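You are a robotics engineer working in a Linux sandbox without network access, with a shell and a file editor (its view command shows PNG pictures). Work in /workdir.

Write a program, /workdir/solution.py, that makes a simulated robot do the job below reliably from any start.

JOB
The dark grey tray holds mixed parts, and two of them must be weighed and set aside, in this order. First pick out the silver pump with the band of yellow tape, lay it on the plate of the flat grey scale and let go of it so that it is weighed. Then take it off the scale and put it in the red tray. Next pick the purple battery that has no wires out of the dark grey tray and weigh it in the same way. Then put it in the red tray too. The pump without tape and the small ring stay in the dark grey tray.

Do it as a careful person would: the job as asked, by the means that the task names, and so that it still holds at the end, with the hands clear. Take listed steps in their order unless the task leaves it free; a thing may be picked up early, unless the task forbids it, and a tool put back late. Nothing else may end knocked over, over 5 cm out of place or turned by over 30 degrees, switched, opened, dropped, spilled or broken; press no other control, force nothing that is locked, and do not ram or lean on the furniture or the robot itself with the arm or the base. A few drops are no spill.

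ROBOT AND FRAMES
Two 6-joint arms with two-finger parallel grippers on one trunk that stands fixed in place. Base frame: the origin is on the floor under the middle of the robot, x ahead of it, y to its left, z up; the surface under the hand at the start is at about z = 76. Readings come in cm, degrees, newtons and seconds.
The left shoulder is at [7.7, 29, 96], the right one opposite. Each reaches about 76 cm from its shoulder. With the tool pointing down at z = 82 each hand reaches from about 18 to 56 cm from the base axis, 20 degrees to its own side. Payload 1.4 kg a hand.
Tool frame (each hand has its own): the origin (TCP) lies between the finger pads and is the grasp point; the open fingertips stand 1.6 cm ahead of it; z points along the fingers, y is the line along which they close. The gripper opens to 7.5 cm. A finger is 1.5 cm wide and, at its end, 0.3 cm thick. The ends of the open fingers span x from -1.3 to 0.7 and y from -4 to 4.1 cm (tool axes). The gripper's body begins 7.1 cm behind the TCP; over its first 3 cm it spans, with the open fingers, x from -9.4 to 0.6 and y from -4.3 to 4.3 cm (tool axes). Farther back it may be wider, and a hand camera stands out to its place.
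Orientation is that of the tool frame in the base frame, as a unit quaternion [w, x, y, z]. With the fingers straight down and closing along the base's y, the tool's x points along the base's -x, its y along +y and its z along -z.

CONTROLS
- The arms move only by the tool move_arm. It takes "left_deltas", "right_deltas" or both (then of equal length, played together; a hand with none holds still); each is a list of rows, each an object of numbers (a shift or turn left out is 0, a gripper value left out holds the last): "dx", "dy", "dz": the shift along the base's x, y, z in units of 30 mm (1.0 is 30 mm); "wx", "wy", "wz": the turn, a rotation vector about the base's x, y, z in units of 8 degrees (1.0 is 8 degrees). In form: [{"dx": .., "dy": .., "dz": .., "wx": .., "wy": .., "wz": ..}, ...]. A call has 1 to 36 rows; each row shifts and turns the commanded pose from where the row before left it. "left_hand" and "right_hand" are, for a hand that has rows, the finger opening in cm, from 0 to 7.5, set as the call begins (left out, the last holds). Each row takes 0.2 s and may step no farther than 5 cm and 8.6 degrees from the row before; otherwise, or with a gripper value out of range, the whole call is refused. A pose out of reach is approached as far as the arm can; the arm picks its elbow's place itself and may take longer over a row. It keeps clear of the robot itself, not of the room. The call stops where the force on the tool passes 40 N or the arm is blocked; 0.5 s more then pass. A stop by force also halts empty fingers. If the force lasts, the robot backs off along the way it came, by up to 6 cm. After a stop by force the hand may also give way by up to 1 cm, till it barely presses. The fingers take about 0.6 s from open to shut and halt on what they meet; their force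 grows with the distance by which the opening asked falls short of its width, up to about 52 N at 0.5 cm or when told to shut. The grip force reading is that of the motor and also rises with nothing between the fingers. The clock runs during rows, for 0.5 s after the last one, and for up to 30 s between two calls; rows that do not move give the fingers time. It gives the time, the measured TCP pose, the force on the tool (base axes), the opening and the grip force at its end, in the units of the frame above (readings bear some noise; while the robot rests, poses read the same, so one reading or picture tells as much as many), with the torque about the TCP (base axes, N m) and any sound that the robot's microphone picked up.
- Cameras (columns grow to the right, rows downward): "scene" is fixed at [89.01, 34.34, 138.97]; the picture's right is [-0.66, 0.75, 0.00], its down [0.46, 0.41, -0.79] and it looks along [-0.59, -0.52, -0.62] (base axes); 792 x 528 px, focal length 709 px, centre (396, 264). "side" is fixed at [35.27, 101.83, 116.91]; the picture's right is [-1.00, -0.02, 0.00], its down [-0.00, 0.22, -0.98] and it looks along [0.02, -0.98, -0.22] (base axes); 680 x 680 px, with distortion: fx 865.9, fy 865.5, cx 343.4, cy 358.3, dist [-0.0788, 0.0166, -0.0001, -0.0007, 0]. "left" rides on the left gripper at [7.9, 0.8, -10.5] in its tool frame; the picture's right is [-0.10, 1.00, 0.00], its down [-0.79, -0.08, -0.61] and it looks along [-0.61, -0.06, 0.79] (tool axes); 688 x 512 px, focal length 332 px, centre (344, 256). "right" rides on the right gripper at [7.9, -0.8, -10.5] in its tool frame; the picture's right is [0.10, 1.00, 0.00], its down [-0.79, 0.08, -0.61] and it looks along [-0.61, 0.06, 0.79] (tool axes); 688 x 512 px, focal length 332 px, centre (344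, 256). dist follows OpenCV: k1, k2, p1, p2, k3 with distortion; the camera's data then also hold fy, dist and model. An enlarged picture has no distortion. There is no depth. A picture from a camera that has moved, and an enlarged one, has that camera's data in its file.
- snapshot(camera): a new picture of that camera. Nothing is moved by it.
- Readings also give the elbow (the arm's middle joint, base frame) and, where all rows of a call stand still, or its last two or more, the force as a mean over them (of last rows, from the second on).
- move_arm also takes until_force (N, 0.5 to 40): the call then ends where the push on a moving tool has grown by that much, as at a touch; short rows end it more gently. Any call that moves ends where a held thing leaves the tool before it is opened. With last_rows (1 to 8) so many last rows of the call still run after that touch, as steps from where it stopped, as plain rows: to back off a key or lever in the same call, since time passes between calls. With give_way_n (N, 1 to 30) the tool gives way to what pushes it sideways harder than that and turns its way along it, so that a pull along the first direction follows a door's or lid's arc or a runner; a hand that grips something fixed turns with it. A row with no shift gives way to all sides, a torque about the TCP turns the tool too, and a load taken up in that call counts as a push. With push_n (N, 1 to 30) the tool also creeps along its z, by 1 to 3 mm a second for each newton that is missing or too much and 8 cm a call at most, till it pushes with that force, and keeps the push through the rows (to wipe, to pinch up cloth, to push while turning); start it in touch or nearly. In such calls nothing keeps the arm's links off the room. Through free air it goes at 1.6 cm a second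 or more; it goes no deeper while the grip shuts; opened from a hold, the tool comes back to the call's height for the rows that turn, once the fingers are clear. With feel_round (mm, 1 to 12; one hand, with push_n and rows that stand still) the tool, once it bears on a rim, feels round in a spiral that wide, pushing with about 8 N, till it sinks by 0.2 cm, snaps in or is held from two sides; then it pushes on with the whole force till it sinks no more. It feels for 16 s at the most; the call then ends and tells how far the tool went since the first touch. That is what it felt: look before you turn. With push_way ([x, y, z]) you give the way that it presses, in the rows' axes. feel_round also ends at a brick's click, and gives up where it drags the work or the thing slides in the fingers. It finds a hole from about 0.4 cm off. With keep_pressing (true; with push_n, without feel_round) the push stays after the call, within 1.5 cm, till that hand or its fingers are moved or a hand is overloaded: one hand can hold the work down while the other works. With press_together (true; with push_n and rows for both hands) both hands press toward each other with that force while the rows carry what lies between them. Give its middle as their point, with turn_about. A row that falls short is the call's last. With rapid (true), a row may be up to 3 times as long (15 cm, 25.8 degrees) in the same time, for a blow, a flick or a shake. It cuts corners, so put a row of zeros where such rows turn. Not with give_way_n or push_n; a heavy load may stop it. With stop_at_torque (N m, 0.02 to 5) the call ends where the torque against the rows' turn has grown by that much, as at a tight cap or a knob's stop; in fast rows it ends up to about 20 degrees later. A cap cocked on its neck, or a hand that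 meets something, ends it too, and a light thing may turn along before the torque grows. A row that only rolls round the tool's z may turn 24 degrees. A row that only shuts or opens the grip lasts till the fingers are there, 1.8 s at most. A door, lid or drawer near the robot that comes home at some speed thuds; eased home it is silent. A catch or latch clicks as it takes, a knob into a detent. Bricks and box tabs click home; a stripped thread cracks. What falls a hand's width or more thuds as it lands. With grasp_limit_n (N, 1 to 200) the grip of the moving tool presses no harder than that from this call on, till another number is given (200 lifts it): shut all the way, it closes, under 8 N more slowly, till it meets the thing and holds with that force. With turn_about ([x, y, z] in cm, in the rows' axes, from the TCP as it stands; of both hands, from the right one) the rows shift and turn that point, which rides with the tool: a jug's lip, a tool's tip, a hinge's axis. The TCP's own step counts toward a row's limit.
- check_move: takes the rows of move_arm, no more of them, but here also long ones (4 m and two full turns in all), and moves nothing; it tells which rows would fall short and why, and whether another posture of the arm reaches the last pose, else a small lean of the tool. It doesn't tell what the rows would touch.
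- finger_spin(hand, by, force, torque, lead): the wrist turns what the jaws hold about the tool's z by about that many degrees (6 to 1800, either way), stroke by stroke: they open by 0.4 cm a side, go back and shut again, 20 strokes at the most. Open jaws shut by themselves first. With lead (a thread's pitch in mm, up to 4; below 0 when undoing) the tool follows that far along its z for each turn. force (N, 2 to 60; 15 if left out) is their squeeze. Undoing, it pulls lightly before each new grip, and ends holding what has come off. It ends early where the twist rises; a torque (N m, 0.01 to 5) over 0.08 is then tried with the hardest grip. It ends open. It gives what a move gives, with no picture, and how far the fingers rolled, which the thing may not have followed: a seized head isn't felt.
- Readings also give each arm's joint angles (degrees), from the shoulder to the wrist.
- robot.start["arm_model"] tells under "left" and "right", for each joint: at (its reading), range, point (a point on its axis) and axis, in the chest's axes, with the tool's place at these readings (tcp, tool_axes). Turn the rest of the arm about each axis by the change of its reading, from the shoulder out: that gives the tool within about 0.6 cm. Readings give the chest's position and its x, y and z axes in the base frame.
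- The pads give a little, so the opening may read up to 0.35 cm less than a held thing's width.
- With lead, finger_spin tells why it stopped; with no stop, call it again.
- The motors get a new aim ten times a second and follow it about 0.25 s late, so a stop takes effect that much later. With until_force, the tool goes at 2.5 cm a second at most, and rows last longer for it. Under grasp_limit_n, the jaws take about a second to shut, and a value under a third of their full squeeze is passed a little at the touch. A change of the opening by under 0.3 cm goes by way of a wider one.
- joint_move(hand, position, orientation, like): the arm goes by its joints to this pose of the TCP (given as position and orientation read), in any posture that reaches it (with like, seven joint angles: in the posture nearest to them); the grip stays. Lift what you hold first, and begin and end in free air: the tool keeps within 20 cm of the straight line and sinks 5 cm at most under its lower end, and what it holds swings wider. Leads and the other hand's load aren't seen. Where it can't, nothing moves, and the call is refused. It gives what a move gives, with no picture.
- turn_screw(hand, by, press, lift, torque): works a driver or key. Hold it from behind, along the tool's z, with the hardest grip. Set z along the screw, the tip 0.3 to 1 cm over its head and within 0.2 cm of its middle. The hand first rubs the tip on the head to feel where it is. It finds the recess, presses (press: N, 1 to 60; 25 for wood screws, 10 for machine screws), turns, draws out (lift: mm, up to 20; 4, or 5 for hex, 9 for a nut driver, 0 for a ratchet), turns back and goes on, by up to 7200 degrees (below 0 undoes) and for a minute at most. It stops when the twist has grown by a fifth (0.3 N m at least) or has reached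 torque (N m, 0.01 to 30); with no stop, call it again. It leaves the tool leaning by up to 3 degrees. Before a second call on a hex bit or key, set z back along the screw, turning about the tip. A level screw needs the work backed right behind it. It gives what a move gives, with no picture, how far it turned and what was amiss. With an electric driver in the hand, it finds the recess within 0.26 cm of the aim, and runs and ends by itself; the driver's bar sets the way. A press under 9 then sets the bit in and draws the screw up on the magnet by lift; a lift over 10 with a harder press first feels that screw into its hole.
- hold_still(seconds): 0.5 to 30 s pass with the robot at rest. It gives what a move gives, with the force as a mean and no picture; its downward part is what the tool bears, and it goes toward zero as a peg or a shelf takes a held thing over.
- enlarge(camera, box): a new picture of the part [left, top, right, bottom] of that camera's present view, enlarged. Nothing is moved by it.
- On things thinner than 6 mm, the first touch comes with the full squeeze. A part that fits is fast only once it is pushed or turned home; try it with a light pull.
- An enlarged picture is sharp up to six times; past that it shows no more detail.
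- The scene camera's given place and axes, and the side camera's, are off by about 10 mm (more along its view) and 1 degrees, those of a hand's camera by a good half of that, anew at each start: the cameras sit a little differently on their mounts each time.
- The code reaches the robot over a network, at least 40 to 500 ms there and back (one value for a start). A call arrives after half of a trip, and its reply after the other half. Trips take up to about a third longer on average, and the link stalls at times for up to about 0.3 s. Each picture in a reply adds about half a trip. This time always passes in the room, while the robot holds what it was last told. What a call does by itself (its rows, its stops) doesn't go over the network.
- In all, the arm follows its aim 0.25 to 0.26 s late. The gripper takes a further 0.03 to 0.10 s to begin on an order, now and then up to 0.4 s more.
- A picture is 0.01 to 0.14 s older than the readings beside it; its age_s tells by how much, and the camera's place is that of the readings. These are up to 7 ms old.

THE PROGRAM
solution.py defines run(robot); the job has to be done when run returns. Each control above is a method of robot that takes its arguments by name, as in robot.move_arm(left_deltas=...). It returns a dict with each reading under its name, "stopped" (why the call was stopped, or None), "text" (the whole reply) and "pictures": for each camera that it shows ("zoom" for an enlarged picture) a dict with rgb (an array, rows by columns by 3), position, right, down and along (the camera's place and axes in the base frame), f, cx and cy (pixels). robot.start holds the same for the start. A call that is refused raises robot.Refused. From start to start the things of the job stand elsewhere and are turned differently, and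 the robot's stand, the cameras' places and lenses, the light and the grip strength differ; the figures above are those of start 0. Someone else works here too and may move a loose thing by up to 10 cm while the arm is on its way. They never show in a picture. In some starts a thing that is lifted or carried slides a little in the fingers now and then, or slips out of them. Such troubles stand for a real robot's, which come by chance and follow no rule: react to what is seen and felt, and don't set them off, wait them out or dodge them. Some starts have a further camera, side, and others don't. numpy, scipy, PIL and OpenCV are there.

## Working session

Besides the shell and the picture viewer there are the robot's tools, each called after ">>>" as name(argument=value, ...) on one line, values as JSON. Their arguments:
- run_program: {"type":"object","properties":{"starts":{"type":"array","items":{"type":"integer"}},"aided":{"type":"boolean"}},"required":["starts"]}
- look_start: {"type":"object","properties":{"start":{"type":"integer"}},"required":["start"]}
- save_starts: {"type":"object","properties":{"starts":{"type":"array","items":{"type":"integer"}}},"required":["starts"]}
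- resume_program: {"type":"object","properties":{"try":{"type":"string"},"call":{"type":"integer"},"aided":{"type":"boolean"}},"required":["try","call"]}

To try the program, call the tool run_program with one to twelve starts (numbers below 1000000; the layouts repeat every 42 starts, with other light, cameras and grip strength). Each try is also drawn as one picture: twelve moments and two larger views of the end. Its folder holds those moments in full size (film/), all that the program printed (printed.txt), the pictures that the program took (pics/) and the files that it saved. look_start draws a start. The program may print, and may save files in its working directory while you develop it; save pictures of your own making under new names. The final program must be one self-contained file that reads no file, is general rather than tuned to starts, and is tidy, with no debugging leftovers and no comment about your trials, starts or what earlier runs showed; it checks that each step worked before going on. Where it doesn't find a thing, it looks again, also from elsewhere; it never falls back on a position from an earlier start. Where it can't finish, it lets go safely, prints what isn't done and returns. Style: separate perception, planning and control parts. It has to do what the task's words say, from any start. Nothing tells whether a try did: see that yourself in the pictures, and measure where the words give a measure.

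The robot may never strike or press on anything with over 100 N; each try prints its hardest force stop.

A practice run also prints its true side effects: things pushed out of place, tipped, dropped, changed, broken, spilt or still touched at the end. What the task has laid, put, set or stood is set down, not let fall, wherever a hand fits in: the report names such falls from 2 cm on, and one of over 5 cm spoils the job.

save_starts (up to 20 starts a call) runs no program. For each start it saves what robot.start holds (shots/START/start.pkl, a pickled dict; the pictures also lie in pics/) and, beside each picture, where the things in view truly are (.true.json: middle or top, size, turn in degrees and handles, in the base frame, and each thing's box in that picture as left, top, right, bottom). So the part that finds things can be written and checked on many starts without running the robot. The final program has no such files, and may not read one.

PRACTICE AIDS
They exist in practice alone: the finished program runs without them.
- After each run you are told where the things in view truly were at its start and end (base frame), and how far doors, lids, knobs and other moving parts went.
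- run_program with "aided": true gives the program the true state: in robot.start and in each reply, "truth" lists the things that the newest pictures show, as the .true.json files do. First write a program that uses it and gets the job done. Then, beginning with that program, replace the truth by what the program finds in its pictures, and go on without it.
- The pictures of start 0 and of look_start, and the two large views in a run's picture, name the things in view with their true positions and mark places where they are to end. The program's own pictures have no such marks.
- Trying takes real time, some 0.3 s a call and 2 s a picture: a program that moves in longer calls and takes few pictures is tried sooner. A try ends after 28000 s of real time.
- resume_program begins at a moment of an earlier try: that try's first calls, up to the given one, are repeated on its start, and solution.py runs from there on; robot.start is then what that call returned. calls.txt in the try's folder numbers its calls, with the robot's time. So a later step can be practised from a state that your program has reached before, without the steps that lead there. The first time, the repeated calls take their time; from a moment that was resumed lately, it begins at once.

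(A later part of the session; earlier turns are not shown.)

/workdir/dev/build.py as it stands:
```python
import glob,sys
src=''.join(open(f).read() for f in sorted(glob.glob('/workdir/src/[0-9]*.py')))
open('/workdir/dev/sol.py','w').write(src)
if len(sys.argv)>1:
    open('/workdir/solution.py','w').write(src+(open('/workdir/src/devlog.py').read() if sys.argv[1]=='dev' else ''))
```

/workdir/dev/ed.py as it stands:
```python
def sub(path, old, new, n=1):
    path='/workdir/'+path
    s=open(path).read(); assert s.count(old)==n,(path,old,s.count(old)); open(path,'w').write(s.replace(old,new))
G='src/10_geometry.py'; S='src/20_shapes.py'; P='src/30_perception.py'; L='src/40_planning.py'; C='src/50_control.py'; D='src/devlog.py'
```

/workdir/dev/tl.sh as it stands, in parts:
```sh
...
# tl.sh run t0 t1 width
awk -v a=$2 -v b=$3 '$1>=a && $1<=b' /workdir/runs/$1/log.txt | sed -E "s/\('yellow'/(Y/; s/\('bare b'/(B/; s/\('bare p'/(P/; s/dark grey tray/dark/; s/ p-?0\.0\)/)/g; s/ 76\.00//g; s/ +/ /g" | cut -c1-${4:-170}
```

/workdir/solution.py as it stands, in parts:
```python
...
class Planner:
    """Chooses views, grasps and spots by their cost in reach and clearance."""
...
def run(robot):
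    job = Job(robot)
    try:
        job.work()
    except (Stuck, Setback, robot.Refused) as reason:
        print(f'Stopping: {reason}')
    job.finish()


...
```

>>> run_program(starts=[135], aided=true)

```text
start 135: the program ran to its end; ended at 536 s after 378 calls; force stops 0; side effects: none; picture: runs/032_start135/film.png
truly, at the start (base frame, cm): yellow-taped pump middle [45.0, 14.5, 77.5], turned -4.0 degrees; bench scale pan top [54.8, 0.0, 77.8], turned -90.0 degrees; reject tray middle [48.7, -21.3, 78.0], turned 141.0 degrees; bare battery cell middle [50.4, 16.9, 77.0], turned -89.0 degrees; bare pump middle [44.4, 19.6, 77.5], turned 0.0 degrees; pump tray middle [45.0, 17.0, 78.0], turned -90.0 degrees; bench scale tare button middle [44.4, -5.5, 77.9], slid to -0.0 (shut 0.0, open 0.2); spare bottle collar middle [50.6, 21.1, 77.1], turned -90.0 degrees; bench scale middle [53.0, 0.0, 76.9], turned -90.0 degrees; charger power switch middle [57.6, 30.0, 80.5], turned to 0.0 degrees (shut 0.0, open 90.0); charger contact slide middle [64.0, 38.6, 81.4], slid to 1.6 (shut 0.0, open 1.6)
truly, at the end (base frame, cm): yellow-taped pump middle [48.1, -20.2, 77.5], turned 51.0 degrees; bench scale pan top [54.8, 0.0, 77.8], turned -90.0 degrees; reject tray middle [48.7, -21.3, 78.0], turned 142.0 degrees; bare battery cell middle [49.1, -24.8, 77.0], turned -129.0 degrees; bare pump middle [44.4, 19.6, 77.5], turned 0.0 degrees; pump tray middle [45.0, 17.0, 78.0], turned -90.0 degrees; charger power switch middle [57.6, 30.0, 80.5], turned to 0.0 degrees (shut 0.0, open 90.0); spare bottle collar middle [50.6, 21.1, 77.1], turned -90.0 degrees; charger contact slide middle [64.0, 38.6, 81.4], slid to 1.6 (shut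 0.0, open 1.6); bench scale tare button middle [44.4, -5.5, 77.9], slid to -0.0 (shut 0.0, open 0.2)
truly, parts that move: bench scale tare button slides from 0 (shut) to 2 (open) mm: -0 at the start, -0 to -0 on the way, -0 at the end; charger power switch turns from 0 (shut) to 90 (open) degrees: 0 at the start, 0 to 0 on the way, 0 at the end; charger contact slide slides from 0 (shut) to 16 (open) mm: 16 at the start, 16 to 16 on the way, 16 at the end; tester vent valve turns from 0 (shut) to 90 (open) degrees: 0 at the start, 0 to 0 on the way, 0 at the end; tester run button slides from 0 (shut) to 3 (open) mm: -0 at the start, -0 to -0 on the way, -0 at the end; red stop button slides from 0 (shut) to 3 (open) mm: -0 at the start, -0 to -0 on the way, -0 at the end; counter zero button slides from 0 (shut) to 3 (open) mm: -0 at the start, -0 to -0 on the way, -0 at the end
Trying anew with the taped pump: test drop
Trying anew with the bare battery: test drop
```

```bash
cd /workdir/dev; grep -n -E "DROP|SETBACK|PLAN grasp|WATCH" ../runs/032_start135/log.txt | sed -n 1,22p | sed -E "s/\('yellow'/(Y/; s/\('bare b'[^)]*\)//; s/\('bare p'[^)]*\)//" | cut -c1-190
```

```text
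48:  49.4    WATCH None (Y, [45.0, 14.5, 77.5], -4.0, 0)  
57:  53.1 PLAN grasp taped pump -> scale ('left', '[-0.46 0.11 1.27 yaw-0.0 roll-5.0 pitch20.0]', 'open 3.90', array([ 21.47,  31.92, 110.15,  17.4 ,  91.19,  17.56])) 3.1s
89:  88.5    WATCH None (Y, [45.0, 14.5, 77.5], -4.0, 0)  
96:  92.9    WATCH None (Y, [45.0, 14.4, 78.0], -4.0, 0)  
101:  97.2    WATCH None (Y, [43.3, 14.6, 83.3], -4.0, 0)  
103:  97.2    WATCH None (Y, [43.3, 14.6, 83.4], -4.0, 0)  
105:  97.2 DROP ('taped pump', 'scale', 'source', 1, -6.5, 60) 0.6396940629949831
113: 108.2    WATCH None (Y, [46.7, 10.4, 80.9], 64.0, 45)  
116: 110.0 SETBACK test drop
118: 112.7    WATCH None (Y, [59.7, -1.4, 79.0], 46.0, 80)  
121: 114.1    WATCH None (Y, [60.4, -2.1, 79.0], 46.0, 129)  
136: 121.5 PLAN grasp taped pump -> scale ('right', '[-0.64 0.00 1.12 yaw-0.0 roll0.0 pitch30.0]', 'open 3.90', array([ 24.33,  65.93,  45.88,  39.97,  79.47, -18.81])) 0.5s
169: 158.8    WATCH None (Y, [60.3, -2.0, 79.0], 47.0, 122)  
179: 166.4    WATCH None (Y, [60.4, -2.0, 80.0], 47.0, 122)  
184: 169.9    WATCH None (Y, [60.3, -2.0, 83.7], 47.0, 122)  
186: 169.9    WATCH None (Y, [60.3, -2.0, 83.7], 47.0, 122)  
202: 183.7    WATCH 0.16112621629773116 (Y, [55.1, 0.0, 79.2], 44.0, 122)  
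204: 185.7    WATCH None (Y, [54.9, 0.1, 79.0], 45.0, 117)  
206: 188.0    WATCH None (Y, [54.9, 0.1, 79.0], 45.0, 117)  
211: 192.6    WATCH None (Y, [54.9, 0.1, 79.0], 45.0, 117)  
221: 200.3    WATCH None (Y, [54.9, 0.1, 79.0], 45.0, 117)  
230: 202.3 PLAN grasp taped pump -> red tray ('right', '[-0.53 0.00 1.13 yaw-0.0 roll0.0 pitch25.0]', 'open 3.90', array([ 31.1 ,  61.39,  53.41,  40.98,  83.84, -13.43])) 0.8s
```

```bash
cd /workdir/dev; python3 build.py dev; cat >> ../solution.py <<'E'


_g = Planner.grasp
def _forced(self, part, goal, lean, clutter, misses):
    if part.holder is self.scene.source:
        return _g(self, part, goal, lean, clutter, misses)
    keep = np.linspace
    np.linspace = lambda a, b, n=50, **k: np.array([a, b]) if n == 7 and a == -b == -part.most_lean else keep(a, b, n, **k)
    try:
        return _g(self, part, goal, part.most_lean, clutter, misses)
    finally:
        np.linspace = keep
Planner.grasp = _forced
E
```

```text
(no output)
```

>>> run_program(starts=[255,268], aided=true)

```text
start 255: the program ran to its end; ended at 369 s after 291 calls; force stops 0; side effects: none; picture: runs/033_start255/film.png
truly, at the start (base frame, cm): yellow-taped pump middle [50.0, 9.5, 77.5], turned -4.0 degrees; bench scale pan top [59.8, -5.0, 77.8], turned -90.0 degrees; reject tray middle [49.5, -29.4, 78.0], turned 154.0 degrees; bare battery cell middle [55.4, 11.9, 77.0], turned -89.0 degrees; bench scale tare button middle [49.4, -10.5, 77.9], slid to -0.0 (shut 0.0, open 0.2); bench scale middle [58.0, -5.0, 76.9], turned -90.0 degrees; pump tray middle [50.0, 12.0, 78.0], turned -90.0 degrees; tester vent valve middle [62.6, 46.3, 80.9], turned to 0.0 degrees (shut 0.0, open 90.0); bare pump middle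 [49.4, 14.6, 77.5], turned 0.0 degrees; tester run button middle [62.6, 51.7, 80.2], slid to -0.0 (shut 0.0, open 0.3); charger power switch middle [62.6, 25.0, 80.5], turned to 0.0 degrees (shut 0.0, open 90.0); spare bottle collar middle [55.6, 16.1, 77.1], turned -90.0 degrees
truly, at the end (base frame, cm): yellow-taped pump middle [48.8, -28.4, 77.5], turned 64.0 degrees; bench scale pan top [59.8, -5.0, 77.8], turned -90.0 degrees; reject tray middle [49.5, -29.4, 78.0], turned 154.0 degrees; bare battery cell middle [53.1, -28.4, 77.0], turned 63.0 degrees; bare pump middle [49.4, 14.6, 77.5], turned 0.0 degrees; tester vent valve middle [62.6, 46.3, 80.9], turned to 0.0 degrees (shut 0.0, open 90.0); pump tray middle [50.0, 12.0, 78.0], turned -90.0 degrees; bench scale tare button middle [49.4, -10.5, 77.9], slid to -0.0 (shut 0.0, open 0.2); charger power switch middle [62.6, 25.0, 80.5], turned to 0.0 degrees (shut 0.0, open 90.0); spare bottle collar middle [55.6, 16.1, 77.1], turned -90.0 degrees
truly, parts that move: bench scale tare button slides from 0 (shut) to 2 (open) mm: -0 at the start, -0 to -0 on the way, -0 at the end; tester vent valve turns from 0 (shut) to 90 (open) degrees: 0 at the start, 0 to 0 on the way, 0 at the end; tester run button slides from 0 (shut) to 3 (open) mm: -0 at the start, -0 to -0 on the way, -0 at the end; charger power switch turns from 0 (shut) to 90 (open) degrees: 0 at the start, 0 to 0 on the way, 0 at the end; charger contact slide slides from 0 (shut) to 16 (open) mm: 16 at the start, 16 to 16 on the way, 16 at the end; counter zero button slides from 0 (shut) to 3 (open) mm: -0 at the start, -0 to -0 on the way, -0 at the end; red stop button slides from 0 (shut) to 3 (open) mm: -0 at the start, -0 to -0 on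 the way, -0 at the end; green start button slides from 0 (shut) to 3 (open) mm: -0 at the start, -0 to -0 on the way, -0 at the end

start 268: the program ran to its end; ended at 502 s after 318 calls; force stops 0; side effects: none; picture: runs/033_start268/film.png
truly, at the start (base frame, cm): yellow-taped pump middle [50.0, 14.5, 77.5], turned -4.0 degrees; bench scale pan top [59.8, 0.0, 77.8], turned -90.0 degrees; reject tray middle [60.9, -21.5, 78.0], turned 117.0 degrees; bare battery cell middle [55.4, 16.9, 77.0], turned -89.0 degrees; bench scale tare button middle [49.4, -5.5, 77.9], slid to -0.0 (shut 0.0, open 0.2); bench scale middle [58.0, 0.0, 76.9], turned -90.0 degrees; pump tray middle [50.0, 17.0, 78.0], turned -90.0 degrees; bare pump middle [49.4, 19.6, 77.5], turned 0.0 degrees; tester vent valve middle [62.6, 51.3, 80.9], turned to 0.0 degrees (shut 0.0, open 90.0); tester run button middle [62.6, 56.7, 80.2], slid to -0.0 (shut 0.0, open 0.3); charger power switch middle [62.6, 30.0, 80.5], turned to 0.0 degrees (shut 0.0, open 90.0)
truly, at the end (base frame, cm): yellow-taped pump middle [60.6, -19.2, 77.5], turned 26.0 degrees; bench scale pan top [59.8, 0.0, 77.8], turned -90.0 degrees; reject tray middle [60.9, -21.5, 78.0], turned 117.0 degrees; bare battery cell middle [59.5, -25.1, 77.0], turned 26.0 degrees; bare pump middle [49.4, 19.6, 77.5], turned 0.0 degrees; pump tray middle [50.0, 17.0, 78.0], turned -90.0 degrees; spare bottle collar middle [55.6, 21.1, 77.1], turned -90.0 degrees; tester vent valve middle [62.6, 51.3, 80.9], turned to 0.0 degrees (shut 0.0, open 90.0); charger power switch middle [62.6, 30.0, 80.5], turned to 0.0 degrees (shut 0.0, open 90.0); tester run button middle [62.6, 56.7, 80.2], slid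 to -0.0 (shut 0.0, open 0.3); charger contact slide middle [69.0, 38.6, 81.4], slid to 1.6 (shut 0.0, open 1.6)
truly, parts that move: bench scale tare button slides from 0 (shut) to 2 (open) mm: -0 at the start, -0 to -0 on the way, -0 at the end; tester vent valve turns from 0 (shut) to 90 (open) degrees: 0 at the start, 0 to 0 on the way, 0 at the end; tester run button slides from 0 (shut) to 3 (open) mm: -0 at the start, -0 to -0 on the way, -0 at the end; charger power switch turns from 0 (shut) to 90 (open) degrees: 0 at the start, 0 to 0 on the way, 0 at the end; red stop button slides from 0 (shut) to 3 (open) mm: -0 at the start, -0 to -0 on the way, -0 at the end; counter zero button slides from 0 (shut) to 3 (open) mm: -0 at the start, -0 to -0 on the way, -0 at the end; green start button slides from 0 (shut) to 3 (open) mm: -0 at the start, -0 to -0 on the way, -0 at the end; charger contact slide slides from 0 (shut) to 16 (open) mm: 16 at the start, 16 to 16 on the way, 16 at the end
```

```bash
cd /workdir/dev; for r in 033_start255 033_start268; do grep -E "SETBACK|PLAN grasp" ../runs/$r/log.txt | cut -c1-130; done; grep -n -B8 -A3 "> lift_off" ../runs/033_start255/log.txt | sed -n 14,26p | cut -c1-190
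```

```text
  42.7 PLAN grasp taped pump -> scale ('left', '[-0.72 0.11 1.25 yaw0.0 roll-5.0 pitch30.0]', 'open 3.90', array([ 26.55,  37.4 , 
 118.5 PLAN grasp taped pump -> red tray ('right', '[-0.56 -0.79 1.33 yaw-0.0 roll30.5 pitch20.0]', 'open 3.90', array([20.85, 66.
 198.7 PLAN grasp bare battery -> scale ('left', '[0.07 0.32 1.39 yaw180.0 roll10.0 pitch20.0]', 'open 2.13', array([ 19.85,  54.1
 282.2 PLAN grasp bare battery -> red tray ('right', '[-0.72 0.55 1.44 yaw0.0 roll-21.0 pitch25.0]', 'open 2.94', array([ 36.81,  
  61.9 PLAN grasp taped pump -> scale ('left', '[-0.72 0.11 1.25 yaw0.0 roll-5.0 pitch30.0]', 'open 3.90', array([ 20.12,  34.25, 
 146.1 PLAN grasp taped pump -> red tray ('right', '[-1.43 -0.77 1.31 yaw-0.0 roll30.5 pitch30.0]', 'open 3.90', array([19.64, 62.
 269.5 PLAN grasp bare battery -> scale ('left', '[0.25 0.32 1.36 yaw180.0 roll10.0 pitch10.0]', 'open 2.13', array([ 17.22,  53.3
 363.5 PLAN grasp bare battery -> red tray ('right', '[-0.88 0.55 1.42 yaw-0.0 roll-21.0 pitch30.0]', 'open 2.94', array([ 36.73, 
181- 143.7 #107 r 1 [58.54 -1.58 80.46 yaw1.5 roll30.5 pitch20.2] lag [ 0.16 -0.05  0.75  0.24 -0.49  0.37] w3.91 g0 F [-2. -2.  2.]
182- 144.7 #108 r 1 [58.57 -1.59 80.44 yaw1.4 roll30.5 pitch20.2] lag [ 0.19 -0.05  0.83  0.26 -0.46  0.26] w3.91 g0 F [-1. -1.  3.]
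183- 145.7 #109 r 1 [58.57 -1.57 80.43 yaw1.4 roll30.6 pitch20.2] lag [ 0.19 -0.03  0.92  0.37 -0.47  0.28] w3.91 g0 F [-1. -1.  2.]
184- 146.6 #110 r 1 [58.60 -1.65 80.41 yaw1.4 roll30.5 pitch20.2] lag [ 0.22 -0.11  0.99  0.26 -0.46  0.26] w3.91 g0 F [-8. -4.  2.]
185- 147.6 #111 r 1 [58.73 -1.56 80.49 yaw1.7 roll30.7 pitch20.6] lag [ 0.2   0.06  0.38  0.3  -0.52  0.14] w3.91 g0 F [5. 2. 2.]
186- 150.0 #112 r 5 [58.67 -1.59 80.46 yaw1.4 roll30.6 pitch20.3] lag [ 0.14  0.03  0.35  0.18 -0.25  0.07] w2.30 g32 F [-3. -1. -0.]
187- 150.0    WATCH None ('yellow', [60.4, -1.7, 79.0], 1.0, 2) ('bare b', [55.4, 11.9, 77.0], -89.0, 0) ('bare p', [49.4, 14.6, 77.5], 0.0, 0)
188- 150.0 PLAN escape [ 0.  0. -0.]
189: 150.0 > lift_off
190- 151.0 #114 r 1 [58.70 -1.64 80.48 yaw1.4 roll30.6 pitch20.3] lag [ 0.07 -0.06  0.02  0.06  0.08  0.07] w2.30 g32 F [-4. -2.  0.]
191- 152.0 #115 r 1 [58.77 -1.61 80.51 yaw1.5 roll30.7 pitch20.4] lag [ 0.06 -0.06 -0.3   0.06  0.27  0.06] w2.30 g32 F [7. 2. 1.]
192- 153.0 #116 r 1 [58.75 -1.60 80.53 yaw1.5 roll30.7 pitch20.4] lag [-0.05 -0.09 -0.63 -0.06  0.6   0.06] w2.30 g31 F [-1.  0. -2.]
--
```

```bash
cd /workdir/dev; cat > /tmp/e.py <<'E'
from ed import *
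sub(C,'''    except (Stuck, Setback, robot.Refused) as reason:
        print(f'Stopping: {reason}')
''','''    except Exception as reason:  # whatever stops the job, the hands must still let go safely
        print(f'Stopping: {reason}')
''')
E
PYTHONPATH=.:$PYTHONPATH python3 /tmp/e.py; python3 build.py final; cd ..; awk 'length>120{print FNR": "$0}' solution.py; wc -l solution.py; python3 - <<'E'
import ast,re,collections
s=open('/workdir/solution.py').read(); t=ast.parse(s)
names=set()
for n in ast.walk(t):
    if isinstance(n,(ast.FunctionDef,ast.ClassDef)): names.add(n.name)
    elif isinstance(n,ast.Name) and isinstance(n.ctx,ast.Store): names.add(n.id)
    elif isinstance(n,ast.Attribute) and isinstance(n.ctx,ast.Store): names.add(n.attr)
    elif isinstance(n,ast.alias): names.add(n.asname or n.name)
    elif isinstance(n,ast.arg): names.add(n.arg)
loads=collections.Counter([n.id for n in ast.walk(t) if isinstance(n,ast.Name) and isinstance(n.ctx,ast.Load)]+[n.attr for n in ast.walk(t) if isinstance(n,ast.Attribute) and isinstance(n.ctx,ast.Load)])
print('unused',[n for n in names if not loads[n]])
for f in ast.walk(t):
    if isinstance(f,ast.FunctionDef):
        ld={n.id for n in ast.walk(f) if isinstance(n,ast.Name) and isinstance(n.ctx,ast.Load)}
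        st={n.id for n in ast.walk(f) if isinstance(n,ast.Name) and isinstance(n.ctx,ast.Store)}|{a.arg for a in f.args.args}
        u=st-ld-{'_','self'}
        if u: print(f.name,u)
print(re.findall(r'.*(?:open\(|truth|pickle|start\d|trial|debug|TODO).*',s))
print('triple blank', len(re.findall(r'\n\n\n\n',s)), 'tail', repr(s[-60:]))
E
grep -n "#" solution.py | grep -v "====" | cut -c1-150
```

```text
1730 solution.py
unused ['_']
outline {'eye'}
probes {'eye'}
signature {'eye'}
distance {'from_inside'}
['        trials = change + np.vstack([np.zeros(size), 0.01 * np.diag(spread)])', '        here, normal = view.picture.draw(view.placing(trials), view.outline)', 'def best_score(trial):', '    return trial[0].score']
triple blank 0 tail "afely\n        print(f'Stopping: {reason}')\n    job.finish()\n"
20:# Geometry
128:# Shapes of the things and of the gripper
138:# Sections of a finger: z, the x of its back and front edges, and its thickness (tool frame).
292:    # Pieces of the spouts: the y and z of the axis, the radius and the stretch along x.
294:    # The angle between the flats of the casing, on which it lies still.
335:# Perception
565:    # ---- trays and scale ----
651:    # ---- parts ----
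816:# Planning
822:# How far each joint trails its command, where that is regular enough to be made up for.
1162:# Control
1356:    # ---- looking ----
1456:    # ---- picking ----
1552:    # ---- laying ----
1622:    # ---- the pump that is to stay as it is ----
1695:    # ---- after a setback, and at the end ----
1728:    except Exception as reason:  # whatever stops the job, the hands must still let go safely
```

```bash
cd /workdir/dev; sed -i 's/\btrials\b/nearby/g; s/def best_score(trial)/def best_score(candidate)/; s/return trial\[0\]\.score/return candidate[0].score/' ../src/30_perception.py; python3 build.py final; cd ..; grep -n "nearby\|candidate" solution.py; python3 -c "import solution; print(solution.run)"; rm -rf __pycache__; cp -r src src_v8; md5sum solution.py
```

```text
484:        nearby = change + np.vstack([np.zeros(size), 0.01 * np.diag(spread)])
485:        here, normal = view.picture.draw(view.placing(nearby), view.outline)
522:def best_score(candidate):
523:    return candidate[0].score
<function run at 0x7f4887fcfb00>
2ea54ace8ede8dab635b6205a1610901  solution.py
```

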